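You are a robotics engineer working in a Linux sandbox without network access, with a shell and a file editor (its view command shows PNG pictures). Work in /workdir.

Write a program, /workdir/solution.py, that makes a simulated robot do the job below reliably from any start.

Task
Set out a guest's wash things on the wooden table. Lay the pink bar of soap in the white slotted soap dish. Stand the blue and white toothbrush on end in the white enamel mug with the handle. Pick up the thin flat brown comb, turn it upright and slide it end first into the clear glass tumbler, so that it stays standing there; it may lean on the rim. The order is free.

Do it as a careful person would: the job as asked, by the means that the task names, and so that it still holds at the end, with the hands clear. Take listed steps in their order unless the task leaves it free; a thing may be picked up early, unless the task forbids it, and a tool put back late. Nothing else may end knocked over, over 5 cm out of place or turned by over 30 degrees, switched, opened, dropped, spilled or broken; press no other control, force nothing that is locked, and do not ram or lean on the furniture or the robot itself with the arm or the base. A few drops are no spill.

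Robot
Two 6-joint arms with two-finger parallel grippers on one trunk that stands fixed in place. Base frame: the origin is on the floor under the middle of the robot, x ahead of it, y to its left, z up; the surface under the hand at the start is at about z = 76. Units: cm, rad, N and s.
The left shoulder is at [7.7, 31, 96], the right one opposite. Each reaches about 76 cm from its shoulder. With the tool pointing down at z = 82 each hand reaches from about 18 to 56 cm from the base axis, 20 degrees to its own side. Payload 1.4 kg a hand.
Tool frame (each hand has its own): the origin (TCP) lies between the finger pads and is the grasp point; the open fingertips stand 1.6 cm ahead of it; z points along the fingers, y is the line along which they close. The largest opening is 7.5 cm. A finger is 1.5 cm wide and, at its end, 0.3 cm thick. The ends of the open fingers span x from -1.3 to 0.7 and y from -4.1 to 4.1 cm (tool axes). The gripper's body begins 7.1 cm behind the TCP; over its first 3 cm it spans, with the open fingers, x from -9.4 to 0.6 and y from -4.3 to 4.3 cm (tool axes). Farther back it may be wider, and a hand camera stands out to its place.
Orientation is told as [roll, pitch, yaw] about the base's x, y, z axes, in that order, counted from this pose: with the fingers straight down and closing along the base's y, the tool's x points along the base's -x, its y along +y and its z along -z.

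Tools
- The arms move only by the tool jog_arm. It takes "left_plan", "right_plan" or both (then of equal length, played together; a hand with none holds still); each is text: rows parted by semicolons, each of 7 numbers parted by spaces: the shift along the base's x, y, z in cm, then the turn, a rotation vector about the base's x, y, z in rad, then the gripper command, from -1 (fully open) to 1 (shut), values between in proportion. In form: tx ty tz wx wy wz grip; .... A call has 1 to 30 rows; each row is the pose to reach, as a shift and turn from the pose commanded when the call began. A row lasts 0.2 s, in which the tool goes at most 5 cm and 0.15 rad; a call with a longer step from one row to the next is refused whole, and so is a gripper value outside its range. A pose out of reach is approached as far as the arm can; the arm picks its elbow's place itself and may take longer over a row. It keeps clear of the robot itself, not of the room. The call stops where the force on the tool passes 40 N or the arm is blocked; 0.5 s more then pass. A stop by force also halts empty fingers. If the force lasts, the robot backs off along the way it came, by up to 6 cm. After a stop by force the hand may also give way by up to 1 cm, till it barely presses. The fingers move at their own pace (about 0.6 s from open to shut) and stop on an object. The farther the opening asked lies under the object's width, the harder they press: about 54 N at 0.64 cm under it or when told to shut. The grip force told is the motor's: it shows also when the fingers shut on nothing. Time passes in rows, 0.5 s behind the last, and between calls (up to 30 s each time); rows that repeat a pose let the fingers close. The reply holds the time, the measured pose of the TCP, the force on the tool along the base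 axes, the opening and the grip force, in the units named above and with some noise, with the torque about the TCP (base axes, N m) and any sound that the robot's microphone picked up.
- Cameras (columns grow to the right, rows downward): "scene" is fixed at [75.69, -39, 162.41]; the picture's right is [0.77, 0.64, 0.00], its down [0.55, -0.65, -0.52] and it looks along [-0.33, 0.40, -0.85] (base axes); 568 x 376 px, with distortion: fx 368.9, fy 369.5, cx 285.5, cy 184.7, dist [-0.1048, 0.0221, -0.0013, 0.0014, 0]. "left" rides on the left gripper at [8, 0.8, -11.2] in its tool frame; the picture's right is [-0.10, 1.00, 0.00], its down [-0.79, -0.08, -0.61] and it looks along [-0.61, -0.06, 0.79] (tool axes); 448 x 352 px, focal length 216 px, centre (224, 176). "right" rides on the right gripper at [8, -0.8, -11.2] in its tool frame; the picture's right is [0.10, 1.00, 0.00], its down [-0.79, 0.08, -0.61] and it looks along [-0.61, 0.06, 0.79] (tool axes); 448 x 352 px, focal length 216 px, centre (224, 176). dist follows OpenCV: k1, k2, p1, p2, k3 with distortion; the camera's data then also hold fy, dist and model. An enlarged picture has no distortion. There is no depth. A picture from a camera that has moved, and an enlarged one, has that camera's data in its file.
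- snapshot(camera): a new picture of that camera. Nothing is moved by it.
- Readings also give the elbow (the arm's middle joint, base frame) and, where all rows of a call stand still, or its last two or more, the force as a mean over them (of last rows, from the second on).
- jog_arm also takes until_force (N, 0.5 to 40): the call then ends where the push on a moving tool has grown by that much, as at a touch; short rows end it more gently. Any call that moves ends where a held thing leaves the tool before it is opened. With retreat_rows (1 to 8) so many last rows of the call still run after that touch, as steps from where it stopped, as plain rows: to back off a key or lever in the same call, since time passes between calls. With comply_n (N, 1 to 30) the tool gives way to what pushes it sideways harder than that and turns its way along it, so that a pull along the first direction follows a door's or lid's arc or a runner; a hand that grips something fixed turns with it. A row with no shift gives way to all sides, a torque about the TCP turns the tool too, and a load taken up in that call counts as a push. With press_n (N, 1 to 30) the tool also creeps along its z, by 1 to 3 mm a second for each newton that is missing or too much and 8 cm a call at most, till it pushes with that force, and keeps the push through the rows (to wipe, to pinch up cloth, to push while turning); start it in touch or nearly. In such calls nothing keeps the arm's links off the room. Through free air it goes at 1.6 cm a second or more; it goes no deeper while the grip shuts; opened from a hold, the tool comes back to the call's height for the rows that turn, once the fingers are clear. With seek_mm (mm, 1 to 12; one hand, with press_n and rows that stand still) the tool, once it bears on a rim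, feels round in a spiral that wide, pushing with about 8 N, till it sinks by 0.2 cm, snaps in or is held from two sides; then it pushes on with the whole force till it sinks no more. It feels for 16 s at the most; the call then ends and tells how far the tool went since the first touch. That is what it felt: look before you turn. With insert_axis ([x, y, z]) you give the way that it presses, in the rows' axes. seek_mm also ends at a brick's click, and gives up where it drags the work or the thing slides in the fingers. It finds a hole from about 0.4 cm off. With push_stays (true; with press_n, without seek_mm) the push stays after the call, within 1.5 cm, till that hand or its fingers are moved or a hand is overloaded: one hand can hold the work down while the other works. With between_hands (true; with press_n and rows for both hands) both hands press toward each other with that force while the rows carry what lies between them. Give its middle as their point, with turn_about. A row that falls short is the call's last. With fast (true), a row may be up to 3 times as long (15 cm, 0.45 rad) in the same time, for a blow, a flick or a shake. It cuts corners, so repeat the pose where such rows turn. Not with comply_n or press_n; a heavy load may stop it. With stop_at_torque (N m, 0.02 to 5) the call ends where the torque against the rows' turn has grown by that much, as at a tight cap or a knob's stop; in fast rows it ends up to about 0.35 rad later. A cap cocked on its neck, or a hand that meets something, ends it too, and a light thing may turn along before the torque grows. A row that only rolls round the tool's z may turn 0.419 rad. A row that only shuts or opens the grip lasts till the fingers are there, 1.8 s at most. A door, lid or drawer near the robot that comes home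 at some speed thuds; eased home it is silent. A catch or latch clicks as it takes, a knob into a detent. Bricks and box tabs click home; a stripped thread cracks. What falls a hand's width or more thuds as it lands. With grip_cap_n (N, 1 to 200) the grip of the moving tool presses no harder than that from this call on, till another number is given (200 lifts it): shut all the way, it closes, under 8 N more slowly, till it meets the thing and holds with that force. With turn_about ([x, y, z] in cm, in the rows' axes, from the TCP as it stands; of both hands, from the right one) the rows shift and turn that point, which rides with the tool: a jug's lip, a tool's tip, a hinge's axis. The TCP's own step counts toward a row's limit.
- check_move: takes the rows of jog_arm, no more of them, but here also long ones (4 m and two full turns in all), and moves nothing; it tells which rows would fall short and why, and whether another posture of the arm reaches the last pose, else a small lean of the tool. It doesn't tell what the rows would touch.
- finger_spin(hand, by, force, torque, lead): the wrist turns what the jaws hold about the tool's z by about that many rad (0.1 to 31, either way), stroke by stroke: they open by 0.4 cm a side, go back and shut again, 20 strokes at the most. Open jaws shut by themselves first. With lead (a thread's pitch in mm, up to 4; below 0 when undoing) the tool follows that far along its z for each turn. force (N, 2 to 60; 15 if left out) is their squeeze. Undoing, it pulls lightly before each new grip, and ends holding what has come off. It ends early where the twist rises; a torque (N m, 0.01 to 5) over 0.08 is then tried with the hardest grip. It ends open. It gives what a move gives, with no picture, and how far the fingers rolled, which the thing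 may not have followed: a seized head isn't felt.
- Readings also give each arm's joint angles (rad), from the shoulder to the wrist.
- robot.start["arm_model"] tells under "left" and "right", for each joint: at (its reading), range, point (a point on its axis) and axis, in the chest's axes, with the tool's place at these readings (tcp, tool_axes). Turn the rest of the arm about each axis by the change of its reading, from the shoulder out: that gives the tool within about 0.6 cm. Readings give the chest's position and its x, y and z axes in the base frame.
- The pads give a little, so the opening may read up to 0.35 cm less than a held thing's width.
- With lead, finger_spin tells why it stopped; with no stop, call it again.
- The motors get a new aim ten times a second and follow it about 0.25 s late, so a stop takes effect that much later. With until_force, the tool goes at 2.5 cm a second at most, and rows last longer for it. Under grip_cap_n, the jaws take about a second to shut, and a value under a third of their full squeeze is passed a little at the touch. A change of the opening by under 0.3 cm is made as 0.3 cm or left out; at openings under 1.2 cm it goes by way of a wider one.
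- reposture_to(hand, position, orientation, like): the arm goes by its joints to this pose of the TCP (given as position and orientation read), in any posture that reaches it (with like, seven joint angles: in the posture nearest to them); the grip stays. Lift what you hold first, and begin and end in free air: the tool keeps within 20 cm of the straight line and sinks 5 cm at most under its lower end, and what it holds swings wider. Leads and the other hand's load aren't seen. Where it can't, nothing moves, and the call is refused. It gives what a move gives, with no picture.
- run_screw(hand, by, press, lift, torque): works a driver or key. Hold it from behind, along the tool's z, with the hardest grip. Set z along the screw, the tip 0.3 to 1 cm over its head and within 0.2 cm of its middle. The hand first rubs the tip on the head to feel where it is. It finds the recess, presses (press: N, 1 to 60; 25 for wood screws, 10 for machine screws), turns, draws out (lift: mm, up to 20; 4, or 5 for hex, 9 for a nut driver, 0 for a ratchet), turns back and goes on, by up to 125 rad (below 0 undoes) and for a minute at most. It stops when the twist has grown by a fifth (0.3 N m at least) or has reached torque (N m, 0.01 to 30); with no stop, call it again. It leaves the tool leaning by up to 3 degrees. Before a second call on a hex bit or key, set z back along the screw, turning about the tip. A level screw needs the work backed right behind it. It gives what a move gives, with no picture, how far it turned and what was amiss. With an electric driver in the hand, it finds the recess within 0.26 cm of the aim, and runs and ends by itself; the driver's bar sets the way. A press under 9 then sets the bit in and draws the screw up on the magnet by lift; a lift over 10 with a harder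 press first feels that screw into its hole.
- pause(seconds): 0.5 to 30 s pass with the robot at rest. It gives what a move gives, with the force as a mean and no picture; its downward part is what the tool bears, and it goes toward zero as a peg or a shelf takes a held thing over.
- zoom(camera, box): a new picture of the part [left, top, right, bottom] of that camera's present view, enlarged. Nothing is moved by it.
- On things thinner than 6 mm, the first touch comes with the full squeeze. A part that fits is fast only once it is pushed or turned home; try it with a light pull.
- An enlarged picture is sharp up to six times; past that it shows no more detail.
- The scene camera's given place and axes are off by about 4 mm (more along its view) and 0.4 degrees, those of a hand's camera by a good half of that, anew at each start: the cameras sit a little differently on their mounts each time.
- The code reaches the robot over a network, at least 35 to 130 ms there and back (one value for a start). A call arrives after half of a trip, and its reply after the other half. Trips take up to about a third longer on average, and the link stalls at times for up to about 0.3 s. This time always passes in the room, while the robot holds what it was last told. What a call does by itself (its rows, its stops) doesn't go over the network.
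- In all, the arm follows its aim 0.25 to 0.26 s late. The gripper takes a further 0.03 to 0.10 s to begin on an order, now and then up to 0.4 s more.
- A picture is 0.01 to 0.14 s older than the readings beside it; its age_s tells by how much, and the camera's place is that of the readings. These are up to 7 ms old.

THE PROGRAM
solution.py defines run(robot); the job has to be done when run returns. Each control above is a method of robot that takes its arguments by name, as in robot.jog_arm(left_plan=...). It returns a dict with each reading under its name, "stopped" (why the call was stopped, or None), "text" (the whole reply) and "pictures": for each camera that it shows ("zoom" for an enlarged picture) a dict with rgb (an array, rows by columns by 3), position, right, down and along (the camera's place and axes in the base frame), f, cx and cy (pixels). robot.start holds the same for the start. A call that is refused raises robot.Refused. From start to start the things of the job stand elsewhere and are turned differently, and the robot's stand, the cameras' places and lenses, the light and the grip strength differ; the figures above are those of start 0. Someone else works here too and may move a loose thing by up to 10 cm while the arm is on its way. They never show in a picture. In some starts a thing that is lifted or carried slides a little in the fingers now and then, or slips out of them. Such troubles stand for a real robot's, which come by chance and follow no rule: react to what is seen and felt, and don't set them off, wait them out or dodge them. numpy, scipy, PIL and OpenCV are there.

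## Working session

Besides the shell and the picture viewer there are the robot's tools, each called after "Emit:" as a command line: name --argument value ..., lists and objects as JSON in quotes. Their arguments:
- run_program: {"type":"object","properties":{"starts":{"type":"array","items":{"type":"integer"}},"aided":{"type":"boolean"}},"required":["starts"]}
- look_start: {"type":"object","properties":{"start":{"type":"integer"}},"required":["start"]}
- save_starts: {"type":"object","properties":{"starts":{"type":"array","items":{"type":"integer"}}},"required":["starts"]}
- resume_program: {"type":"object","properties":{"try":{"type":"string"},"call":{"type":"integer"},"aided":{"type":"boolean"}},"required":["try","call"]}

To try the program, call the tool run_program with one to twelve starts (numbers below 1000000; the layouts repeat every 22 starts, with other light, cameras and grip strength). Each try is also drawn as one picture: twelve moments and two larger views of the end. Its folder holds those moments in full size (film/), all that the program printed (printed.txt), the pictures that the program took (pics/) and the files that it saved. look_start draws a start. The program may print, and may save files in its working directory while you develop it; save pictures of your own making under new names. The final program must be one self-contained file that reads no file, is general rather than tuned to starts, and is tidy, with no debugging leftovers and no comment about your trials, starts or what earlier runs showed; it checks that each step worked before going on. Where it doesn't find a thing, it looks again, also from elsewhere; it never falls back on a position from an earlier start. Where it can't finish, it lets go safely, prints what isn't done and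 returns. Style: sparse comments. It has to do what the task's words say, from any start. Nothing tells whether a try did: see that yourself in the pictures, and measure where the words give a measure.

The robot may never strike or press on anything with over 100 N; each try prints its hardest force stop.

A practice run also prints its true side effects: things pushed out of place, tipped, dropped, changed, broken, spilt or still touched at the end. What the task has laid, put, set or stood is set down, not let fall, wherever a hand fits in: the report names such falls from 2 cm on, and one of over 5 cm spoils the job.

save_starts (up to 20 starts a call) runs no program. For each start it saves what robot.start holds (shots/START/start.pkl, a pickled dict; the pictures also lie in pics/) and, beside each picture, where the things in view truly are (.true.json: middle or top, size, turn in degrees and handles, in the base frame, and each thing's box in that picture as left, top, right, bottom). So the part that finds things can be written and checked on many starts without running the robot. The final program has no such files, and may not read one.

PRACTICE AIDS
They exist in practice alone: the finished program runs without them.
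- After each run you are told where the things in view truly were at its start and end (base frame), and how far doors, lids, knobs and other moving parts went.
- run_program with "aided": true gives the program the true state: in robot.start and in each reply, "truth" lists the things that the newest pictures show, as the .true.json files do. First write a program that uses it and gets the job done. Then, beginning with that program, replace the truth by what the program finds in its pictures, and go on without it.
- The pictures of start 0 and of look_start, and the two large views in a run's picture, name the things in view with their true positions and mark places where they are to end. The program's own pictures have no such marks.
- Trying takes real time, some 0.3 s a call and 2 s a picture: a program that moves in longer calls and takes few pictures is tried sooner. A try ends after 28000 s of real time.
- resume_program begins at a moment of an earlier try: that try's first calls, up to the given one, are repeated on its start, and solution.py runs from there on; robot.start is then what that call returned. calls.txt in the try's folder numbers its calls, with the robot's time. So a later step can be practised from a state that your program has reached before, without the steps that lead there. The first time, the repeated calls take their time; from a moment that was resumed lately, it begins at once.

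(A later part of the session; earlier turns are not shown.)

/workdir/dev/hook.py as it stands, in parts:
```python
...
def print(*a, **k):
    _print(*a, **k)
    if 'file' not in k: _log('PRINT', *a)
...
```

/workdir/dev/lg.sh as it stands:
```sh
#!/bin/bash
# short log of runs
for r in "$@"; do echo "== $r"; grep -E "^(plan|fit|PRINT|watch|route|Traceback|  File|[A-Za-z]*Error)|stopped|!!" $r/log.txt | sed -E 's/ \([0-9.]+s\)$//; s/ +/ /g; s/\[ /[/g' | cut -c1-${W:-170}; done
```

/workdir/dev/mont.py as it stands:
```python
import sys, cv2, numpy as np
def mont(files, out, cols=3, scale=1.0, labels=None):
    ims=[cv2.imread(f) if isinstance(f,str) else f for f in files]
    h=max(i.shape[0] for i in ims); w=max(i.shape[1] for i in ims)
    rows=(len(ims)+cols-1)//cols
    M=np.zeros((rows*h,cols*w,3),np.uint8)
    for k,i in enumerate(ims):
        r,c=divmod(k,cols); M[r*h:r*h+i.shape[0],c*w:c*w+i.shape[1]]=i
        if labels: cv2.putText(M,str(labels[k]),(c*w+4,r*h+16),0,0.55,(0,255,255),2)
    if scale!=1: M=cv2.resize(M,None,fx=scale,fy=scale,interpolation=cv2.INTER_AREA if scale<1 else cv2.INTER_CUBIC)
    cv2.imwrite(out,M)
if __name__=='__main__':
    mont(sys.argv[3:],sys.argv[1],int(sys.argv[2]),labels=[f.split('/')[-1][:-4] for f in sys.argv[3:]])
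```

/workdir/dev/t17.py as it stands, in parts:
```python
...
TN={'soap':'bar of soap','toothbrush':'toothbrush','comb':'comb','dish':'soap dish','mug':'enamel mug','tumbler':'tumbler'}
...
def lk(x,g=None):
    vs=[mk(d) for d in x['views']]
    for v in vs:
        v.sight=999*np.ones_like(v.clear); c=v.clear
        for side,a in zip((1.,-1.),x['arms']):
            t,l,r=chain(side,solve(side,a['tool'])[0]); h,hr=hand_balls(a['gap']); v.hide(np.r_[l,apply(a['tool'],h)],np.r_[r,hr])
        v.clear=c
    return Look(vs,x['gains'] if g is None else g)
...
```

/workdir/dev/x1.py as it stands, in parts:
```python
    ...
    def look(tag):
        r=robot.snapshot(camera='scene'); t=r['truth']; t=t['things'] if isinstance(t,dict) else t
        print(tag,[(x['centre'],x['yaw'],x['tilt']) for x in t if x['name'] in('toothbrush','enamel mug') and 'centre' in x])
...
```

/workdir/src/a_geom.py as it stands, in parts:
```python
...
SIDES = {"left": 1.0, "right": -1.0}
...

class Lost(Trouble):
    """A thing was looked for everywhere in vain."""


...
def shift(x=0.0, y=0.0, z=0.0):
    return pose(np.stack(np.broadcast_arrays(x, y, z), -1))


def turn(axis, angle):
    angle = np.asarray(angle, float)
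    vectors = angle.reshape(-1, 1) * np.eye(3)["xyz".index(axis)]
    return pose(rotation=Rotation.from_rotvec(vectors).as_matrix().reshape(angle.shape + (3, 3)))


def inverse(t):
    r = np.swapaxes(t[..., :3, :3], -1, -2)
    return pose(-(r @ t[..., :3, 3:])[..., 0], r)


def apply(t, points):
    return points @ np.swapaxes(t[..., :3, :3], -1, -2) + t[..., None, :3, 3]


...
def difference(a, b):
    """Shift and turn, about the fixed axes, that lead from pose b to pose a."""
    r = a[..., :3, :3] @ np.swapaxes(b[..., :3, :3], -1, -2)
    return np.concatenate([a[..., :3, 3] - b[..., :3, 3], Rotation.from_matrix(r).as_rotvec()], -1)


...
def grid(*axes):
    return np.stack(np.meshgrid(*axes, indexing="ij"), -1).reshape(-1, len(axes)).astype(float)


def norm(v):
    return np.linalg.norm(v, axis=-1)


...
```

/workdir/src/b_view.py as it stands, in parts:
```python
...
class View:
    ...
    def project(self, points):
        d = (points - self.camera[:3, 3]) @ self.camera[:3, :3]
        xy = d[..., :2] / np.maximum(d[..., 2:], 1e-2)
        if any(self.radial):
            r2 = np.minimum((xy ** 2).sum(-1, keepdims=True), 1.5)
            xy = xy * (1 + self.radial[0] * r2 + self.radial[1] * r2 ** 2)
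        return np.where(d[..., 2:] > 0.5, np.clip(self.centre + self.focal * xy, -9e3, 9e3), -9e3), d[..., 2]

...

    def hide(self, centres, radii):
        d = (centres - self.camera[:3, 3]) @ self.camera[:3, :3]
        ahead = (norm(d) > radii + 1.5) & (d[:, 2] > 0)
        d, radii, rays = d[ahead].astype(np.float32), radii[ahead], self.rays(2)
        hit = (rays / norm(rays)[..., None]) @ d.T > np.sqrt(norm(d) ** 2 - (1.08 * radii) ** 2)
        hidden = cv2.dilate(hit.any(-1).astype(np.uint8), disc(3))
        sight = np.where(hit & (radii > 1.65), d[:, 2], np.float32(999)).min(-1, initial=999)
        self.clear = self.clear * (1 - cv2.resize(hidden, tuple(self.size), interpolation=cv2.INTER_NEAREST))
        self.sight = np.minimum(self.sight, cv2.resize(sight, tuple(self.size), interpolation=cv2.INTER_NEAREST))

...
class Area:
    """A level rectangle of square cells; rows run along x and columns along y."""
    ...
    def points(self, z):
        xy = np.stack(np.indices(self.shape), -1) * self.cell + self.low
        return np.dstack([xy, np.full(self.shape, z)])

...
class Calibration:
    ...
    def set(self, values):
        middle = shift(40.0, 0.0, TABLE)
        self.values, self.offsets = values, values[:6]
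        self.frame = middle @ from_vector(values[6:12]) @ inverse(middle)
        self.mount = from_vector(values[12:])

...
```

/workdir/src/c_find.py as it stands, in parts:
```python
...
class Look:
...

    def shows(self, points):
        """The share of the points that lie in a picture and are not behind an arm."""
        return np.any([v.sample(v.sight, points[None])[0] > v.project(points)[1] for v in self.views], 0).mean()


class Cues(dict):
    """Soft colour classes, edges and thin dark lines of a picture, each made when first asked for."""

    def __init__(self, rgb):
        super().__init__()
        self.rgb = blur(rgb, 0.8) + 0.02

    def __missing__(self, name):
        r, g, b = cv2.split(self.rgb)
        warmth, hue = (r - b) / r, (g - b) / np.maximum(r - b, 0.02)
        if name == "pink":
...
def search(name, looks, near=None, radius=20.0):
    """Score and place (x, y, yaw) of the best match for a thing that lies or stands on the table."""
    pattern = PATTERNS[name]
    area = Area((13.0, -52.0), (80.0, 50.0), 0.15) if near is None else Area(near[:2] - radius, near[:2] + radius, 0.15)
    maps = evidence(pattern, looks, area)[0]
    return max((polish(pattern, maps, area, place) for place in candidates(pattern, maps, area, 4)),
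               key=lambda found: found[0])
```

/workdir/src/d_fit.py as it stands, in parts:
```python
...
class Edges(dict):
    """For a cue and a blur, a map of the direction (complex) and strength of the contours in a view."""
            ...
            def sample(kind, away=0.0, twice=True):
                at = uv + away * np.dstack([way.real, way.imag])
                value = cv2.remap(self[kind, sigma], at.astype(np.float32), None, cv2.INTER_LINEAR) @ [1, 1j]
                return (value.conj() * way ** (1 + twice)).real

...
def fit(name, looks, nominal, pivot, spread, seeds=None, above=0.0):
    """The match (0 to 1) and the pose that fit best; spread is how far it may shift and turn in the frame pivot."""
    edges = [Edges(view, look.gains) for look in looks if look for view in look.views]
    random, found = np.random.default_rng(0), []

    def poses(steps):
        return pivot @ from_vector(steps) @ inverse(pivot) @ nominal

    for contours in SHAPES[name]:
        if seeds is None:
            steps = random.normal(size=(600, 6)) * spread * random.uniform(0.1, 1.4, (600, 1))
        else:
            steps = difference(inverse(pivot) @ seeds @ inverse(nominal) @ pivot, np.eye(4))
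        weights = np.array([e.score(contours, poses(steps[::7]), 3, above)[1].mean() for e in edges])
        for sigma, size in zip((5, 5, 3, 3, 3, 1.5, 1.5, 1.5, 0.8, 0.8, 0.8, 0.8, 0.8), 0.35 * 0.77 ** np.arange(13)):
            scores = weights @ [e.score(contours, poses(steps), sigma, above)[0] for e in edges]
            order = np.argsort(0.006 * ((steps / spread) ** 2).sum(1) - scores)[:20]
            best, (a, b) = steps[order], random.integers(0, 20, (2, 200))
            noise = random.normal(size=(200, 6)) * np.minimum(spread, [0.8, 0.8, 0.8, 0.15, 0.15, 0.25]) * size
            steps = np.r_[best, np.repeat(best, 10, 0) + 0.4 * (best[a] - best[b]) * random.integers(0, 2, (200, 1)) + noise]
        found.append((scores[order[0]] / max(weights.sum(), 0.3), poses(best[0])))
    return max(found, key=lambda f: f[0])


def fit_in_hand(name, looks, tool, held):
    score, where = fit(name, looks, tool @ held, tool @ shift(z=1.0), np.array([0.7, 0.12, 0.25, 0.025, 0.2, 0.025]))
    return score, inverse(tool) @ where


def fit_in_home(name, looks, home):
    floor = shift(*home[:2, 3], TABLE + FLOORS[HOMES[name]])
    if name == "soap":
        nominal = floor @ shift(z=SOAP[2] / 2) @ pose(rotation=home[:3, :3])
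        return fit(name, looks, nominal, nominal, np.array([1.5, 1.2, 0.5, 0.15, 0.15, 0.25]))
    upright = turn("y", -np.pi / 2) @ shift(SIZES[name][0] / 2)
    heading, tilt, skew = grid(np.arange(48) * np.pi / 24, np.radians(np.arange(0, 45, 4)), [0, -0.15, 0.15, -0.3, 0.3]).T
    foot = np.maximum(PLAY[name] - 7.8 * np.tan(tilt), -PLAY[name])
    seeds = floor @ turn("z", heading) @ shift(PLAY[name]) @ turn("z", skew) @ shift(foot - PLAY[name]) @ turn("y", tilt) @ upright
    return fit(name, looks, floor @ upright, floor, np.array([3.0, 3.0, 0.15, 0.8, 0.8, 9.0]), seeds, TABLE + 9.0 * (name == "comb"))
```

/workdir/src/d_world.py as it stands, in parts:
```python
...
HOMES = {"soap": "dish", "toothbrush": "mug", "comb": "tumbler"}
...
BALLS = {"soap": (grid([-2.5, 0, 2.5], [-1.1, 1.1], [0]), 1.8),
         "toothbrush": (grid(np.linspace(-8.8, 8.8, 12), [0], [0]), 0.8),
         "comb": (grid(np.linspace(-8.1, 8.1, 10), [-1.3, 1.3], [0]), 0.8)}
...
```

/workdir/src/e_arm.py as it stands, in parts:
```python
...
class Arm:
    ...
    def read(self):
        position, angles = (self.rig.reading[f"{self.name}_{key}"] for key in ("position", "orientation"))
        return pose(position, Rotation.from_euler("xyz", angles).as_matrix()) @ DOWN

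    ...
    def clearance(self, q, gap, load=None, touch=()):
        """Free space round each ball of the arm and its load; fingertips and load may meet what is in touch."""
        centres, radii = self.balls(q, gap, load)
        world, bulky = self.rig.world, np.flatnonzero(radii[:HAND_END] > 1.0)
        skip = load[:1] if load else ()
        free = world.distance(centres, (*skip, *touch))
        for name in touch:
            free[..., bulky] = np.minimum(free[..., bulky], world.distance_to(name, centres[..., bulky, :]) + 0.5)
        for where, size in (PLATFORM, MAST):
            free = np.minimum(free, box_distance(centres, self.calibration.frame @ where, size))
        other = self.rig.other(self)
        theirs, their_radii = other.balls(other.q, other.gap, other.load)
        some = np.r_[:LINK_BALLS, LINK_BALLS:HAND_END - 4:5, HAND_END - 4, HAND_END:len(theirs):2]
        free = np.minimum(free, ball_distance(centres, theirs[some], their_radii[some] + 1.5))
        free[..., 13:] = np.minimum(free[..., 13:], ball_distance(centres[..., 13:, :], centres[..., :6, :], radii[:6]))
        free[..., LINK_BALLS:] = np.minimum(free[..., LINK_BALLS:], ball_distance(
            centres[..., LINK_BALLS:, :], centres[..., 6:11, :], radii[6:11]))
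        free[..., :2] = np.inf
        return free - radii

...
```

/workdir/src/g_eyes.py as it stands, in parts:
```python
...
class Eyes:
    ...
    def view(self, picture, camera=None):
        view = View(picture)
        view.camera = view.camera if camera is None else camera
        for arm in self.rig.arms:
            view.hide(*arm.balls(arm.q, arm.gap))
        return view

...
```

Emit:
run_program --starts '[1,4,16,10]' --aided true

```text
start 1: the program crashed; ended at 93 s after 56 calls; force stops 0; side effects: soap bar is still touched; picture: runs/013_start1/film.png
truly, at the start (base frame, cm): bar of soap middle [33.2, 22.0, 77.5], turned -90.0 degrees; soap dish top [56.4, 9.8, 77.0], turned 5.0 degrees; toothbrush middle [23.0, -34.3, 76.8], turned -90.0 degrees; mug top [54.5, -7.4, 76.4], turned 34.0 degrees; comb middle [32.4, 11.3, 76.2], turned 12.0 degrees; tumbler top [32.2, -15.5, 77.2], turned -116.0 degrees; tumbler middle [32.2, -15.5, 80.6], turned -116.0 degrees; soap dish middle [56.4, 9.8, 77.2], turned 5.0 degrees; enamel mug middle [55.7, -6.6, 80.0], turned 34.0 degrees; wipes pack flap middle [42.7, -50.3, 79.7], turned to -0.0 degrees (shut 0.0, open 176.0); wipes pack middle [42.7, -50.4, 77.8], turned -170.0 degrees; wet wipe middle [42.8, -50.8, 78.3], its own corners [[50.8, -44.2, 78.3], [33.0, -47.2, 78.3], [33.7, -50.9, 78.4], [51.4, -47.9, 78.4]], 66% lying open; sponge middle [55.0, 42.0, 77.6]
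truly, at the end (base frame, cm): bar of soap middle [54.9, 10.1, 82.4], turned 5.0 degrees; toothbrush middle [23.0, -34.3, 76.8], turned -90.0 degrees; mug top [54.5, -7.4, 76.4], turned 34.0 degrees; comb middle [32.4, 11.3, 76.2], turned 12.0 degrees; soap dish middle [56.4, 9.8, 77.2], turned 5.0 degrees; enamel mug middle [55.7, -6.6, 80.0], turned 34.0 degrees; plastic basket middle [83.4, 13.3, 80.0], turned -92.0 degrees; sponge middle [55.0, 42.0, 77.6]; tumbler middle [32.2, -15.5, 80.6], turned -116.0 degrees; wide lotion bottle middle [85.1, -11.2, 84.2], turned -87.0 degrees; bottle cap middle [85.1, -11.2, 92.4], turned -87.0 degrees; wipes pack flap middle [42.7, -50.3, 79.7], turned to -0.0 degrees (shut 0.0, open 176.0); wet wipe middle [42.8, -50.8, 78.3], its own corners [[50.8, -44.2, 78.3], [33.0, -47.2, 78.3], [33.7, -50.9, 78.4], [51.4, -47.9, 78.4]], 66% lying open; wipes pack middle [42.7, -50.4, 77.8], turned -170.0 degrees; shampoo bottle middle [85.3, -21.6, 83.3], turned -88.0 degrees; nail brush middle [53.0, 54.0, 77.7], turned -15.0 degrees
truly, parts that move: wipes pack flap turns from 0 (shut) to 176 (open) degrees: -0 at the start, -0 to -0 on the way, -0 at the end; shampoo bottle lid turns from 0 (shut) to 150 (open) degrees: -0 at the start, -0 to -0 on the way, -0 at the end
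Traceback (most recent call last):
  File "solution.py", line 1665, in run
    _run(robot)
    ~~~~^^^^^^^
  File "solution.py", line 1596, in run
    Job(robot).run()
    ~~~~~~~~~~~~~~^^
  File "solution.py", line 1563, in run
    self.deliver(name)
    ~~~~~~~~~~~~^^^^^^
  File "solution.py", line 1538, in deliver
    if self.attempt(name, count > 0 or name in self.tried):
       ~~~~~~~~~~~~^^^^^^^^^^^^^^^^^^^^^^^^^^^^^^^^^^^^^^^
  File "solution.py", line 1521, in attempt
    way = self.carry(name, way)
  File "solution.py", line 1457, in carry
    way = self.choose_held(arm)
  File "solution.py", line 1415, in choose_held
    found = [] if aside else plan(self.rig, name, held_options(arm))
                             ~~~~^^^^^^^^^^^^^^^^^^^^^^^^^^^^^^^^^^^
  File "solution.py", line 1624, in g
    t = _tm.process_time(); out = f(*a, **k)
                                  ~^^^^^^^^^
  File "solution.py", line 1142, in plan
    direct = ways_home(name, picks)
  File "solution.py", line 1102, in ways_home
    for way in ways(arm, name, options, rests(name, arm.rig.world.things[HOMES[name]]), HOMES[name])]
               ~~~~^^^^^^^^^^^^^^^^^^^^^^^^^^^^^^^^^^^^^^^^^^^^^^^^^^^^^^^^^^^^^^^^^^^^^^^^^^^^^^^^^
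  File "solution.py", line 1091, in ways
    total += 0.3 * crowding(arm, q[part, 3:], RELEASES[name], touch=(name,))
                   ~~~~~~~~^^^^^^^^^^^^^^^^^^^^^^^^^^^^^^^^^^^^^^^^^^^^^^^^^
  File "solution.py", line 1053, in crowding
    free = arm.clearance(q, gap, load, touch).min((-2, -1))
           ~~~~~~~~~~~~~^^^^^^^^^^^^^^^^^^^^^
  File "solution.py", line 866, in clearance
    free[..., bulky] = np.minimum(free[..., bulky], world.distance_to(name, centres[..., bulky, :]) + 0.5)
                                                    ~~~~~~~~~~~~~~~~~^^^^^^^^^^^^^^^^^^^^^^^^^^^^^^
  File "solution.py", line 801, in distance_to
    where, size = self.things[name], SIZES[name]
                  ~~~~~~~~~~~^^^^^^
KeyError: 'soap'

start 4: the program ran to its end; ended at 755 s after 454 calls; force stops 0; side effects: none; picture: runs/013_start4/film.png
truly, at the start (base frame, cm): bar of soap middle [53.1, 16.6, 77.5], turned -142.0 degrees; soap dish top [58.8, -0.3, 77.0], turned -137.0 degrees; toothbrush middle [31.5, -29.4, 76.8], turned -51.0 degrees; comb middle [35.8, 9.2, 76.2], turned 0.0 degrees; tumbler middle [43.2, -13.5, 80.6], turned 94.0 degrees; sponge middle [50.0, 42.0, 77.6]; nail brush middle [48.0, 54.0, 77.7], turned -15.0 degrees; wipes pack flap middle [37.7, -50.3, 79.7], turned to -0.0 degrees (shut 0.0, open 176.0); wipes pack middle [37.7, -50.4, 77.8], turned -170.0 degrees; wet wipe middle [37.8, -50.8, 78.3], its own corners [[45.8, -44.2, 78.3], [28.0, -47.2, 78.3], [28.7, -50.9, 78.4], [46.4, -47.9, 78.4]], 66% lying open; enamel mug middle [67.8, -20.4, 80.0], turned 35.0 degrees; soap dish middle [58.8, -0.3, 77.2], turned -137.0 degrees; waste tub middle [63.0, 60.0, 81.3], turned -90.0 degrees
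truly, at the end (base frame, cm): bar of soap middle [58.9, -0.5, 78.4], turned -135.0 degrees; soap dish top [58.8, -0.3, 77.0], turned -137.0 degrees; toothbrush middle [69.2, -19.5, 85.9], turned 35.0 degrees; mug top [66.6, -21.3, 76.4], turned 35.0 degrees; comb middle [35.8, 9.2, 76.2], turned 0.0 degrees; tumbler top [43.2, -13.5, 77.2], turned 94.0 degrees; wipes pack flap middle [37.7, -50.3, 79.7], turned to -0.0 degrees (shut 0.0, open 176.0); wet wipe middle [37.8, -50.8, 78.3], its own corners [[45.8, -44.2, 78.3], [28.0, -47.2, 78.3], [28.7, -50.9, 78.4], [46.4, -47.9, 78.4]], 66% lying open; wipes pack middle [37.7, -50.4, 77.8], turned -170.0 degrees
truly, parts that move: wipes pack flap turns from 0 (shut) to 176 (open) degrees: -0 at the start, -0 to -0 on the way, -0 at the end; shampoo bottle lid turns from 0 (shut) to 150 (open) degrees: -0 at the start, -0 to -0 on the way, -0 at the end
Trouble: the comb does not lie still.
Trouble: the comb does not lie still.
Trouble: the comb does not lie still.
Trouble: the comb does not lie still.
Trouble: the comb does not lie still.
Trouble: the comb does not lie still.
Trouble: the comb does not lie still.
Trouble: the comb does not lie still.
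Trouble: the comb does not lie still.
Trouble: the comb does not lie still.
Trouble: the comb does not lie still.
Trouble: the comb does not lie still.
The soap is in the dish.
The toothbrush is in the mug.
Not done: the comb was not seen in the tumbler.

start 16: the program ran to its end; ended at 1423 s after 713 calls; force stops 0; side effects: none; picture: runs/013_start16/film.png
truly, at the start (base frame, cm): bar of soap middle [31.4, 17.0, 77.5], turned -90.0 degrees; soap dish top [53.6, 1.7, 77.0], turned -41.0 degrees; toothbrush middle [22.7, -28.0, 76.8], turned -126.0 degrees; comb middle [22.2, 7.7, 76.2], turned 94.0 degrees; tumbler top [23.2, -12.1, 77.2], turned -72.0 degrees; tumbler middle [23.2, -12.1, 80.6], turned -72.0 degrees; enamel mug middle [51.0, -17.6, 80.0], turned 160.0 degrees; soap dish middle [53.6, 1.7, 77.2], turned -41.0 degrees; wipes pack flap middle [37.7, -55.3, 79.7], turned to -0.0 degrees (shut 0.0, open 176.0); wipes pack middle [37.7, -55.4, 77.8], turned -170.0 degrees; wet wipe middle [37.8, -55.8, 78.3], its own corners [[45.8, -49.2, 78.3], [28.0, -52.2, 78.3], [28.7, -55.9, 78.4], [46.4, -52.9, 78.4]], 66% lying open; sponge middle [50.0, 37.0, 77.6]
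truly, at the end (base frame, cm): bar of soap middle [53.7, 1.6, 78.4], turned -42.0 degrees; soap dish top [53.6, 1.7, 77.0], turned -41.0 degrees; toothbrush middle [59.1, -11.5, 80.6], turned -130.0 degrees; mug top [52.4, -18.1, 76.4], turned 160.0 degrees; comb middle [21.7, 7.8, 76.2], turned 91.0 degrees; tumbler top [23.2, -12.1, 77.2], turned -72.0 degrees; wipes pack flap middle [37.7, -55.3, 79.7], turned to -0.0 degrees (shut 0.0, open 176.0); wet wipe middle [37.8, -55.8, 78.3], its own corners [[45.8, -49.2, 78.3], [28.0, -52.2, 78.3], [28.7, -55.9, 78.4], [46.4, -52.9, 78.4]], 66% lying open; wipes pack middle [37.7, -55.4, 77.8], turned -170.0 degrees
truly, parts that move: wipes pack flap turns from 0 (shut) to 176 (open) degrees: -0 at the start, -0 to -0 on the way, -0 at the end; shampoo bottle lid turns from 0 (shut) to 150 (open) degrees: -0 at the start, -0 to -0 on the way, -0 at the end
Trouble: there is no way to take the toothbrush to the mug.
Trouble: there is no way to take the toothbrush to the mug.
Trouble: there is no way to take the toothbrush to the mug.
Trouble: there is no way to take the toothbrush to the mug.
Trouble: the fingers missed the comb.
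Trouble: the fingers missed the comb.
Trouble: the left arm was stopped: out of reach.
Trouble: the left arm was stopped: out of reach.
Trouble: the left arm was stopped: out of reach.
Trouble: the left arm was stopped: out of reach.
Trouble: there is no way to take the toothbrush to the mug.
Trouble: there is no way to take the toothbrush to the mug.
Trouble: there is no way to take the toothbrush to the mug.
Trouble: there is no way to take the toothbrush to the mug.
Trouble: there is no way to take the toothbrush to the mug.
Trouble: there is no way to take the toothbrush to the mug.
Trouble: the left arm was stopped: out of reach.
Trouble: the left arm was stopped: out of reach.
Trouble: the left arm was stopped: out of reach.
Trouble: the left arm was stopped: out of reach.
Trouble: the left arm was stopped: out of reach.
Trouble: the left arm was stopped: out of reach.
The soap is in the dish.
Not done: the toothbrush was not seen in the mug.
Not done: the comb was not seen in the tumbler.

start 10: the program ran to its end; ended at 668 s after 369 calls; force stops 0; side effects: none; picture: runs/013_start10/film.png
truly, at the start (base frame, cm): bar of soap middle [60.1, 24.5, 77.5], turned 117.0 degrees; soap dish top [58.6, 0.8, 77.0], turned 127.0 degrees; toothbrush middle [23.9, -25.1, 76.8], turned -13.0 degrees; mug top [57.8, -28.3, 76.4], turned 174.0 degrees; comb middle [31.8, 3.3, 76.2], turned -85.0 degrees; tumbler top [44.3, 4.4, 77.2], turned -18.0 degrees; nail brush middle [48.0, 49.0, 77.7], turned -15.0 degrees; enamel mug middle [56.3, -28.2, 80.0], turned 174.0 degrees; sponge middle [50.0, 37.0, 77.6]; tumbler middle [44.3, 4.4, 80.6], turned -18.0 degrees; soap dish middle [58.6, 0.8, 77.2], turned 127.0 degrees; wipes pack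 flap middle [37.7, -55.3, 79.7], turned to -0.0 degrees (shut 0.0, open 176.0); wipes pack middle [37.7, -55.4, 77.8], turned -170.0 degrees; wet wipe middle [37.8, -55.8, 78.3], its own corners [[45.8, -49.2, 78.3], [28.0, -52.2, 78.3], [28.7, -55.9, 78.4], [46.4, -52.9, 78.4]], 66% lying open; waste tub middle [63.0, 55.0, 81.3], turned -90.0 degrees
truly, at the end (base frame, cm): bar of soap middle [58.9, 0.9, 78.4], turned 127.0 degrees; soap dish top [58.6, 0.8, 77.0], turned 127.0 degrees; toothbrush middle [60.9, -28.8, 85.9], turned -17.0 degrees; mug top [57.8, -28.3, 76.4], turned 174.0 degrees; comb middle [31.8, 3.3, 76.2], turned -85.0 degrees; wipes pack flap middle [37.7, -55.3, 79.7], turned to -0.0 degrees (shut 0.0, open 176.0); wet wipe middle [37.8, -55.8, 78.3], its own corners [[45.8, -49.2, 78.3], [28.0, -52.2, 78.3], [28.7, -55.9, 78.4], [46.4, -52.9, 78.4]], 66% lying open; wipes pack middle [37.7, -55.4, 77.8], turned -170.0 degrees; nail brush middle [48.0, 49.0, 77.7], turned -15.0 degrees
truly, parts that move: wipes pack flap turns from 0 (shut) to 176 (open) degrees: -0 at the start, -0 to -0 on the way, -0 at the end; shampoo bottle lid turns from 0 (shut) to 150 (open) degrees: -0 at the start, -0 to -0 on the way, -0 at the end; soap pump slides from 0 (shut) to 13 (open) mm: -0 at the start, -0 to -0 on the way, -0 at the end; body wash bottle lid turns from 0 (shut) to 150 (open) degrees: -0 at the start, -0 to -0 on the way, -0 at the end
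Trouble: there is no way to take the comb to the tumbler.
Trouble: the comb is no longer seen.
Trouble: there is no way to take the comb to the tumbler.
Trouble: the comb is no longer seen.
Trouble: there is no way to take the comb to the tumbler.
Trouble: the comb is no longer seen.
Trouble: there is no way to take the comb to the tumbler.
Trouble: the comb is no longer seen.
Trouble: there is no way to take the comb to the tumbler.
Trouble: the comb is no longer seen.
Trouble: there is no way to take the comb to the tumbler.
Trouble: the comb is no longer seen.
The soap is in the dish.
The toothbrush is in the mug.
Not done: the comb was not seen in the tumbler.
```

```bash
cd /workdir && dev/lg.sh runs/013_start1 | head -6; dev/lg.sh runs/013_start4 | head -12; grep -E "^search comb|^hand|^register" runs/013_start4/log.txt | sed -n '42,52p' | cut -c1-110; grep "^search comb" runs/013_start4/log.txt | head -9; dev/lg.sh runs/013_start10 | head -12;  grep "^search comb" runs/013_start10/log.txt | head -9; dev/lg.sh runs/013_start16 | head -32
```

```text
== runs/013_start1
plan ==== soap 2.0 left flip1 lean 32 along 0.5 -> dish [56.65 9.85 78.5 ] dn 32
plan ==== soap 1.8 left flip1 lean 32 along 0.5 -> dish [56.65 9.85 78.5 ] dn 32
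fit_in_hand soap 0.32 n2 d=[1.7 0.1 -0.4 1. 17.3 -0.4] at [54.7 10. 81.7] tilt 18 | true ([54.9, 10.1, 82.4], 2)
Traceback (most recent call last):
 File "solution.py", line 1665, in run
== runs/013_start4
plan ==== soap 5.0 left flip0 lean 24 along -0.4 -> dish [58.19 0.5 79. ] dn 31
fit_in_hand soap 0.34 n2 d=[-0.3 -0. -0.1 0.8 0.1 1.8] at [58.3 0.6 82.9] tilt 20 | true ([58.8, 0.1, 83.0], 25)
fit_in_home soap 0.64 n2 seated True at [58.2 0.1 78.5] tilt 5 | true ([58.9, -0.5, 78.4], 0)
plan ==== toothbrush 2.0 right flip0 lean -8 along 2.4 -> mug [69.23 -19.2 86.01] dn 77
plan ==== toothbrush 2.4 right flip0 lean 0 along 2.2 -> mug [68.64 -18.18 86.01] dn 85
plan ==== toothbrush 1.6 right flip0 lean -24 along 2.8 -> mug [69.38 -19.77 86.01] dn 61
plan ==== toothbrush 2.9 right flip0 lean 0 along 2.2 -> mug [68.64 -18.18 86.01] dn 85
fit_in_hand toothbrush 0.54 n2 d=[0.6 0.1 0. 0.6 -1.7 -0.5] at [66.7 -19.7 95.4] tilt 87 | true ([66.9, -20.8, 95.2], 88)
fit_in_home toothbrush 0.30 n2 seated True at [68.9 -18.4 86. ] tilt 83 | true ([69.2, -19.5, 85.9], 84)
plan ==== comb 1.6 left flip0 lean -8 along 5.4 -> tumbler [44.62 -15.08 86.03] dn 75
plan ==== comb 1.6 left flip0 lean 0 along 5.2 -> tumbler [45.48 -13.84 86.03] dn 83
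register [ 0.09 -0.06 -0.12 -0.21 -0.5  -0.2 ] (0.3s)
hand [34] #98 left (0.3s)
search comb 0.74 [38.65  9.74  0.  ] (0.2s)
register [-0.1  -0.13 -0.01 -0.05  0.06 -0.21] (0.2s)
hand [35] #100 left (0.3s)
search comb 0.57 [41.21  9.74 -0.82] (0.2s)
search comb 1.05 [35.15  9.89  0.  ] (0.2s)
register [ 0.07  0.03 -0.08  0.08 -0.3   0.01] (0.3s)
hand [37] #103 left (0.4s)
search comb 0.73 [38.71  9.64  0.  ] (0.2s)
register [-0.09 -0.12  0.02 -0.08  0.05 -0.17] (0.3s)
search comb 1.08 [35.35  9.85 -0.33] (0.3s)
search comb 1.02 [35.3   9.79  0.  ] (0.5s)
search comb 1.09 [35.35  9.84  0.  ] (0.2s)
search comb 0.74 [38.65  9.74  0.  ] (0.2s)
search comb 0.57 [41.21  9.74 -0.82] (0.2s)
search comb 1.05 [35.15  9.89  0.  ] (0.2s)
search comb 0.73 [38.71  9.64  0.  ] (0.2s)
search comb 0.56 [41.26  9.73 -1.23] (0.2s)
search comb 1.05 [35.16  9.84  0.  ] (0.2s)
== runs/013_start10
plan ==== soap 3.5 left flip1 lean 24 along 0.4 -> dish [58.4 0.7 78.84] dn 31
fit_in_hand soap 0.33 n2 d=[0.1 -0.1 -0.2 -0.2 0.7 0.2] at [58. 1.2 82.7] tilt 5 | true ([58.3, 1.2, 82.8], 6)
fit_in_home soap 0.68 n2 seated True at [58.6 0.9 78.5] tilt 2 | true ([58.9, 0.9, 78.4], 0)
plan ==== toothbrush 1.2 right flip0 lean -16 along 2.6 -> mug [61.06 -28.69 86.01] dn 69
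fit_in_hand toothbrush 0.51 n2 d=[0.2 -0. -0.2 0.3 2.2 -1.5] at [58.2 -28.4 96. ] tilt 83 | true ([58.0, -28.5, 95.8], 84)
fit_in_home toothbrush 0.34 n2 seated True at [60.9 -28.3 86.1] tilt 85 | true ([60.9, -28.8, 85.9], 86)
plan ==== comb 1.8 left flip0 lean -8 along 5.4 -> tumbler [47.12 4.27 86.03] dn 75
plan ==== comb NONE
plan ==== comb NONE
plan ==== comb NONE
PRINT Trouble: there is no way to take the comb to the tumbler.
search comb 0.96 [32.    3.1  95.45] (0.4s)
search comb 0.99 [31.84  3.2  94.71] (0.5s)
search comb 0.97 [31.99  3.1  95.45] (0.2s)
search comb 0.62 [ 11.68 -10.61  88.61] (0.2s)
search comb 0.58 [31.73  2.78 94.34] (0.2s)
search comb 0.97 [32.    3.15 95.45] (0.4s)
search comb 0.58 [ 11.69 -10.51  88.61] (0.2s)
search comb 0.45 [ 11.69 -10.5   91.07] (0.2s)
search comb 0.97 [32.    3.09 95.45] (0.2s)
== runs/013_start16
plan ==== soap 1.9 left flip1 lean 32 along 0.5 -> dish [53.54 1.84 78.5 ] dn 32
fit_in_hand soap 0.29 n2 d=[0.6 -0.1 -0.3 0.5 -0.2 1.1] at [53.1 2.4 82.3] tilt 0 | true ([53.2, 2.3, 82.3], 1)
fit_in_home soap 0.60 n2 seated True at [53.4 1.9 78.7] tilt 6 | true ([53.7, 1.6, 78.4], 0)
plan ==== toothbrush 2.6 right flip1 lean -16 along 1.8 -> None [28. -32. 76.6] dn 16
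fit_in_hand toothbrush 0.46 n2 d=[-0.2 0.1 0. -0.3 -1. -0.9] at [27.7 -31.6 83.3] tilt 2 | true ([28.0, -31.5, 83.6], 1)
watch [52.37 -18.12 84. ] True
fit_in_home toothbrush 0.10 n2 seated True at [52.5 -14.9 83.2] tilt 49 | true ([28.4, -31.9, 76.8], 0)
watch [52.38 -18.11 84. ] True
fit_in_home toothbrush 0.07 n3 seated True at [53.9 -15.2 83.6] tilt 49 | true ([28.4, -31.9, 76.8], 0)
plan ==== toothbrush 1.6 right flip0 lean -8 along 2.4 -> mug [54.57 -15.52 86.01] dn 77
fit_in_hand toothbrush 0.22 n2 d=[-0.5 -0.3 0.6 0.9 -32.1 -1. ] at [54.2 -16.6 96.6] tilt 63 | true ([55.2, -15.5, 94.1], 123)
fit_in_home toothbrush 0.12 n2 seated True at [56.9 -15.8 85.8] tilt 85 | true ([59.1, -11.5, 80.6], 150)
watch [52.38 -18.11 84. ] True
fit_in_home toothbrush 0.10 n3 seated True at [49.5 -15.7 85.8] tilt 89 | true ([59.1, -11.5, 80.6], 150)
watch [52.38 -18.11 84. ] True
fit_in_home toothbrush 0.10 n4 seated True at [49.4 -15.9 85.7] tilt 89 | true ([59.1, -11.5, 80.6], 150)
watch [52.37 -18.13 84. ] True
fit_in_home toothbrush 0.12 n2 seated True at [49. -16.3 85.6] tilt 88 | true ([59.1, -11.5, 80.6], 150)
watch [52.38 -18.12 84. ] True
fit_in_home toothbrush 0.12 n3 seated True at [49.5 -15.8 85.6] tilt 90 | true ([59.1, -11.5, 80.6], 150)
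watch [54.54 -15.48 86.02] True
watch [58. -8. 78.] True
plan ==== toothbrush NONE
plan ==== toothbrush NONE
plan ==== toothbrush NONE
PRINT Trouble: there is no way to take the toothbrush to the mug.
watch [52.37 -18.14 84. ] True
fit_in_home toothbrush 0.10 n2 seated True at [49.4 -16. 85.8] tilt 90 | true ([59.1, -11.5, 80.6], 150)
watch [52.38 -18.13 84. ] True
fit_in_home toothbrush 0.09 n3 seated False at [49.3 -16.5 85.6] tilt 81 | true ([59.1, -11.5, 80.6], 150)
watch [64.49 -13.19 76.6 ] True
```

```bash
cd /workdir && grep -n -E "^(hand|scene|fit_in_hand|plan)" runs/013_start16/log.txt | sed -n '34,50p' | cut -c1-60 | tr '\n' ';'; echo; grep -n -B12 "^fit_in_hand toothbrush 0.22" runs/013_start16/log.txt | grep "#" | cut -c1-130; grep -A3 -m1 "plan ==== comb" runs/013_start10/log.txt | cut -c1-100;  grep -A6 -m1 "plan ==== comb" runs/013_start10/log.txt | grep hand;  grep -B4 -m1 "fit_in_hand soap" runs/013_start1/log.txt | grep -E "^(hand|scene)"; grep -B8 -m1 "fit_in_hand soap" runs/013_start1/log.txt | grep -E "^hand"
```

```text
151:plan ==== toothbrush 1.6 right flip0 lean -8 along 2.4 -;155:hand [30] #94 right (0.3s);161:hand [31] #97 right (0.4s);172:hand [32] #104 right (0.1s);173:scene [33] #105 scene (0.1s);174:scene [34] #106 scene (0.1s);176:fit_in_hand toothbrush 0.22 n2 d=[ -0.5  -0.3   0.6   0.;180:scene [35] #109 scene (0.1s);188:hand [36] #114 right (0.1s);189:scene [37] #115 scene (0.1s);196:hand [38] #119 right (0.4s);204:hand [39] #123 right (0.3s);209:scene [40] #125 scene (0.1s);211:scene [41] #126 scene (0.1s);215:hand [42] #129 right (0.3s);223:hand [43] #133 right (0.4s);228:scene [44] #135 scene (0.1s);
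164-  #99 t168.6 r n2  d=[-0.04  0.05 -0.13] tool=[ 28.   -34.41  78.16] F=[-2. -0.  2.] gap 4.10 gf 0  
166-  #100 t170.0 r n4  d=[ 0.   0.  -1.1] tool=[ 28.04 -34.46  77.62] F=[-4.  0.  8.] gap 4.07 gf 0  
167-  #101 t172.4 r n3 {'grip_cap_n': 30} d=[0. 0. 0.] tool=[ 28.18 -34.44  77.64] F=[-2. -1.  8.] gap 0.90 gf 32  
168-  #102 t174.6 r n8  d=[ 0.07 -0.07  7.69] tool=[ 27.85 -34.33  84.27] F=[ 1.  0. -3.] gap 0.90 gf 31  
169-  #103 t180.3 r n24  d=[23.77 16.36 14.17] tool=[ 52.22 -18.43  98.44] F=[-4. -0.  1.] gap 0.85 gf 30  
172-hand [32] #104 right (0.1s)
173-scene [33] #105 scene (0.1s)
174-scene [34] #106 scene (0.1s)
plan ==== comb 1.8 left flip0 lean -8 along 5.4 -> tumbler [47.12  4.27 86.03] dn 75 (0.2s)
  #96 t151.2 l n27  d=[ 23.4  -57.2  -15.27] tool=[32.58 -2.21 85.08] F=[-5.  8. -0.] gap 6.70 gf 0 
  #97 t152.2 l n2  d=[-0.09 -0.04 -0.45] tool=[32.55 -2.24 84.48] F=[ 3. -3.  0.] gap 6.70 gf 0  
settle [ 0.05  0.01 -0.15  0.02  0.12  0.01] (0.0s)
hand [31] #98 left (0.4s)
hand [15] #54 left (0.4s)
scene [16] #55 scene (0.1s)
scene [17] #56 scene (0.1s)
hand [15] #54 left (0.4s)
```

```bash
cd /workdir && cat > dev/show.py <<'E'
import sys,pickle,numpy as np,glob,cv2
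sys.path.insert(0,'/workdir/dev')
from mont import mont
ims=[];lab=[]
for a in sys.argv[1:]:
    if a.startswith('runs'): S=pickle.load(open(a+'/shots.pkl','rb')); r=a.split('start')[1]; continue
    lo,hi=(a.split('-') if '-' in a[1:] else (a,a))
    for i in range(int(lo),int(hi)+1):
        im=S[i]['views'][0]['rgb'][...,::-1].copy()
        ims.append(cv2.resize(im,(360,238) if im.shape[1]>500 else (360,283),interpolation=cv2.INTER_AREA)); lab.append('%s:%d'%(r,i))
mont(ims,'/workdir/dev/m.png',4,1.0,lab)
E
python dev/show.py runs/013_start16 31 32 33 36 37 runs/013_start10 31 runs/013_start4 34 35 runs/013_start1 15 16
```

```text
(no output)
```

View /workdir/dev/m.png

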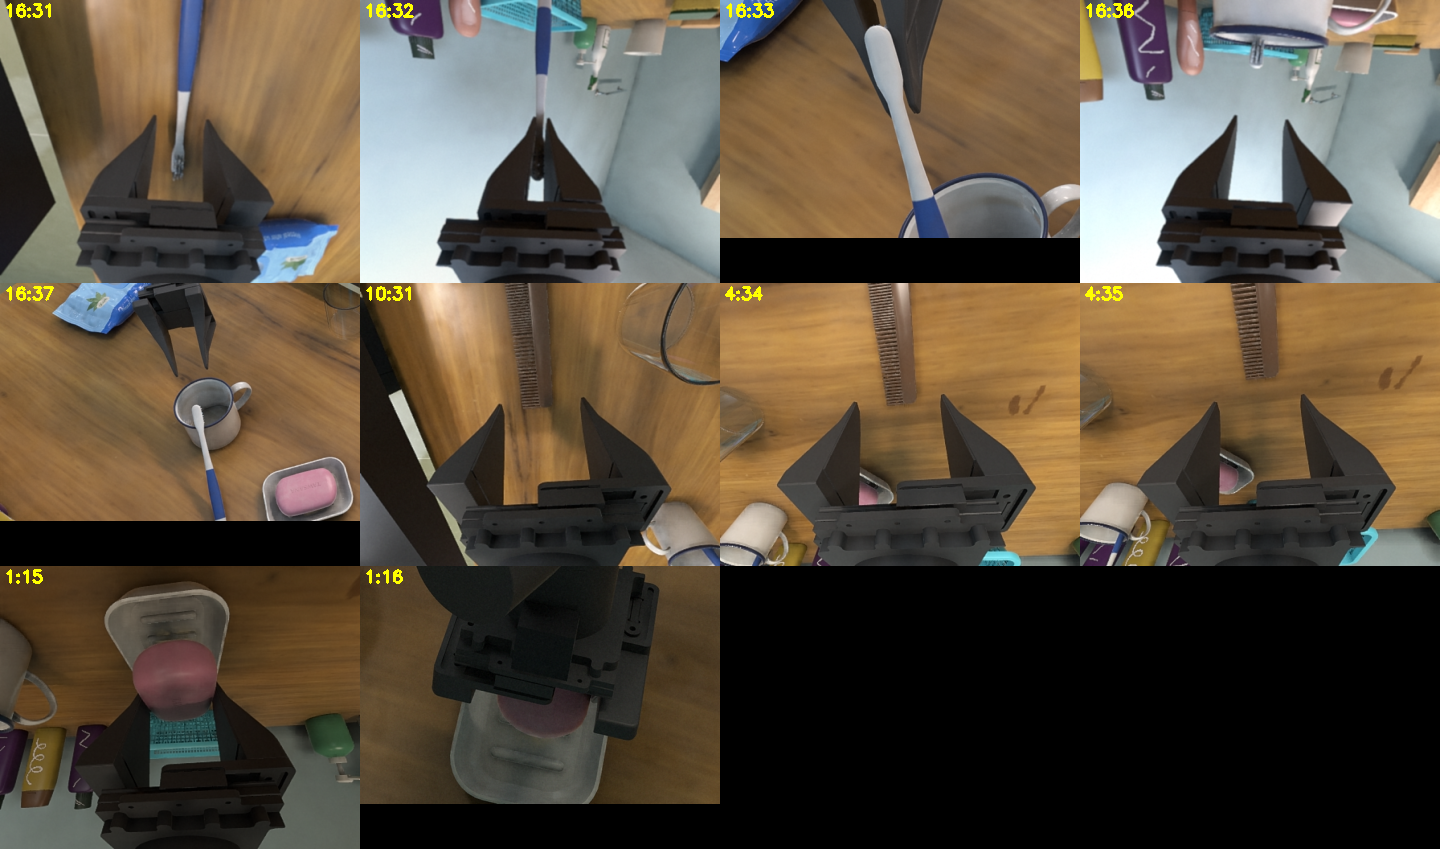

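```bash
cd /workdir && cat > dev/ed.py <<'E'
def edit(p,*pairs):
    p='/workdir/'+p; s=open(p).read()
    for a,b in pairs:
        assert s.count(a)==1,(p,a,s.count(a))
        s=s.replace(a,b)
    open(p,'w').write(s)
def cut(p,a,b=None):
    s=open('/workdir/'+p).read(); i=s.index(a); return s[i:s.index(b,i)] if b else s[i:]
E
python - <<'E'
exec(open('/workdir/dev/ed.py').read())
edit('src/a_geom.py',('''class Lost(Trouble):
    """A thing was looked for everywhere in vain."""''','''class Hopeless(Trouble):
    """Trying the same step again would not help."""'''))
edit('src/e_arm.py',("        for name in touch:\n",'        for name in {"table", *world.things} & set(touch):\n'))
F='src/d_fit.py'
edit(F,('''    edges = [Edges(view, look.gains) for look in looks if look for view in look.views]
''','''    near = apply(nominal, BALLS[name][0])
    edges = [Edges(view, look.gains) for look in looks if look for view in look.views if view.shows(near).any()]
    if not edges:
        return 0.0, nominal
'''),
 (cut(F,'def fit_in_hand','def fit_in_home'),'''def fit_on_table(name, looks, where):
    return fit(name, looks, where, where, np.array([0.6, 0.5, 0.04, 0.01, 0.004, 0.05]))


def fit_in_hand(name, looks, tool, held):
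    """Small slides are the rule; a wide search over slides and swings between the pads has to match better."""
    pads = tool @ shift(z=1.0)
    score, where = fit(name, looks, tool @ held, pads, np.array([0.7, 0.12, 0.25, 0.025, 0.2, 0.025]))
    swing, along, across = grid(np.arange(-1.2, 1.21, 0.06), np.arange(-3.6, 3.7, 0.6), [-1.2, -0.6, 0, 0.5]).T
    seeds = pads @ turn("y", swing) @ shift(z=across - 1.0) @ held @ shift(along)
    wide = fit(name, looks, tool @ held, pads, np.array([2.0, 0.12, 1.2, 0.025, 0.6, 0.025]), seeds)
    score, where = wide if wide[0] > score + 0.04 else (score, where)
    return score, inverse(tool) @ where


'''))
edit('src/c_find.py',(cut('src/c_find.py','\n    def shows','\n\nclass Cues'),''),
 ('''    area = Area((13.0, -52.0), (80.0, 50.0), 0.15) if near is None else Area(near[:2] - radius, near[:2] + radius, 0.15)
''','''    low, high = np.array([13.0, -52.0]), np.array([80.0, 50.0])
    if near is not None:
        near = np.clip(near, low, high)
        low, high = np.maximum(near - radius, low), np.minimum(near + radius, high)
    area = Area(low, high, 0.15)
'''))
edit('src/b_view.py',('''    def hide(self''','''    def shows(self, points):
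        """Which of the points lie in the picture and not behind an arm."""
        return self.sample(self.sight, points[None])[0] > np.abs(self.project(points)[1])

    def hide(self'''))
E
cat > dev/t21.py <<'E'
import sys; a=sys.argv; sys.argv=['x']; exec(open('/workdir/dev/t17.py').read()); sys.argv=a
for run in sys.argv[1:]:
    S=pickle.load(open(run+'/shots.pkl','rb')); o=run[5:]
    k=next(i for i,x in enumerate(S) if len(x['things'])==6)
    for name in HOMES:
        P=S[k]['things'][name]; s,Q=fit_on_table(name,[lk(S[0])],P); o+='\n  %s tab %.2f'%(name[:5],s); n=0
        for i,x in enumerate(S[:45]):
            if x['kind'] in SIDES and name in x['things'] and i>8:
                a=x['arms'][x['kind']=='right']; P=x['things'][name]
                if norm(a['tool'][:2,3]-P[:2,3])<7.5 and a['tool'][2,3]<87 and P[2,3]<77.6 and not a['load'] and n<2:
                    s,Q=fit_on_table(name,[lk(x)],P); d=difference(inverse(P)@Q,np.eye(4)); n+=1
                    neg=max(fit_on_table(name,[lk(x)],P@shift(*t)@turn('z',r))[0] for t,r in (((0,4),0),((-4,-3),.3),((3,3),-.3)))
                    o+=' | %d %.2f (%.1f %.1f %.0f) neg %.2f'%(i,s,d[0],d[1],57*d[5],neg)
    print(o)
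for run,i,j in (('runs/013_start16',32,34),('runs/013_start1',15,17)):
    S=pickle.load(open(run+'/shots.pkl','rb')); x=S[i]; a=x['arms'][x['kind']=='right']; name=a['load'][0]
    for looks in ([lk(x)],[lk(x),lk(S[j])]):
        t=time.time(); s,H=fit_in_hand(name,looks,a['tool'],a['load'][1]); P=a['tool']@H
        print(name,'%.2f'%s,P[:3,3],np.degrees(np.arccos(P[2,2])).round(),S[j]['truth'][TN[name]][:3],'%.1fs'%(time.time()-t))
E
python dev/t21.py runs/013_start4 runs/013_start10 runs/013_start16 runs/010_start5 runs/010_start15
```

```text
013_start4
  soap tab 0.77 | 11 0.79 (0.0 -0.0 0) neg 0.17 | 12 0.76 (-0.2 0.0 1) neg 0.12
  tooth tab 0.70 | 21 0.82 (1.8 2.4 4) neg 0.81 | 22 0.01 (-0.0 0.3 -1) neg 0.38
  comb tab 0.46 | 34 0.57 (-0.2 -0.1 1) neg 0.22 | 35 0.42 (-0.1 0.0 -0) neg 0.20
013_start10
  soap tab 0.79 | 11 0.81 (-0.1 -0.0 2) neg 0.14 | 12 0.79 (-0.0 -0.1 2) neg 0.13
  tooth tab 0.64 | 21 0.80 (0.2 0.1 2) neg 0.12 | 22 0.83 (-0.1 -0.1 1) neg 0.10
  comb tab 0.41 | 31 0.48 (0.4 0.2 -1) neg 0.41 | 38 0.48 (0.2 0.2 -1) neg 0.39
013_start16
  soap tab 0.71 | 11 0.67 (0.0 -0.1 0) neg 0.05 | 12 0.61 (0.9 -0.1 0) neg 0.07
  tooth tab 0.72 | 21 0.80 (-0.4 -0.0 -1) neg 0.18 | 22 0.76 (-0.0 -0.0 -0) neg 0.14
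  comb tab 0.27
010_start5
  soap tab 0.78 | 9 0.80 (-0.0 -0.1 -1) neg 0.14 | 11 0.76 (-0.0 0.1 2) neg 0.16
  tooth tab 0.73 | 22 0.82 (-0.2 0.0 1) neg 0.09 | 24 0.77 (-0.3 -0.0 -1) neg 0.14
  comb tab 0.45 | 35 0.58 (-0.0 0.0 -0) neg 0.23 | 37 0.60 (-0.1 0.1 -0) neg 0.22
010_start15
  soap tab 0.65 | 9 0.71 (0.0 -0.0 1) neg 0.05 | 11 0.60 (0.4 -0.0 -0) neg 0.06
  tooth tab 0.74 | 22 0.81 (0.2 0.0 0) neg 0.08 | 24 0.80 (0.1 -0.0 1) neg 0.07
  comb tab 0.40 | 35 0.38 (-0.2 0.1 0) neg 0.27 | 37 0.44 (-0.0 0.2 -0) neg 0.43
toothbrush 0.65 [ 54.76 -15.77  94.41] 125.0 ([55.2, -15.5, 94.1], -132.0, 123) 0.5s
toothbrush 0.64 [ 55.42 -15.1   94.47] 122.0 ([55.2, -15.5, 94.1], -132.0, 123) 1.0s
soap 0.38 [55.32 10.04 82.1 ] 1.0 ([54.9, 10.1, 82.4], 5.0, 2) 0.3s
soap 0.39 [54.72 10.03 81.67] 18.0 ([54.9, 10.1, 82.4], 5.0, 2) 0.6s
```

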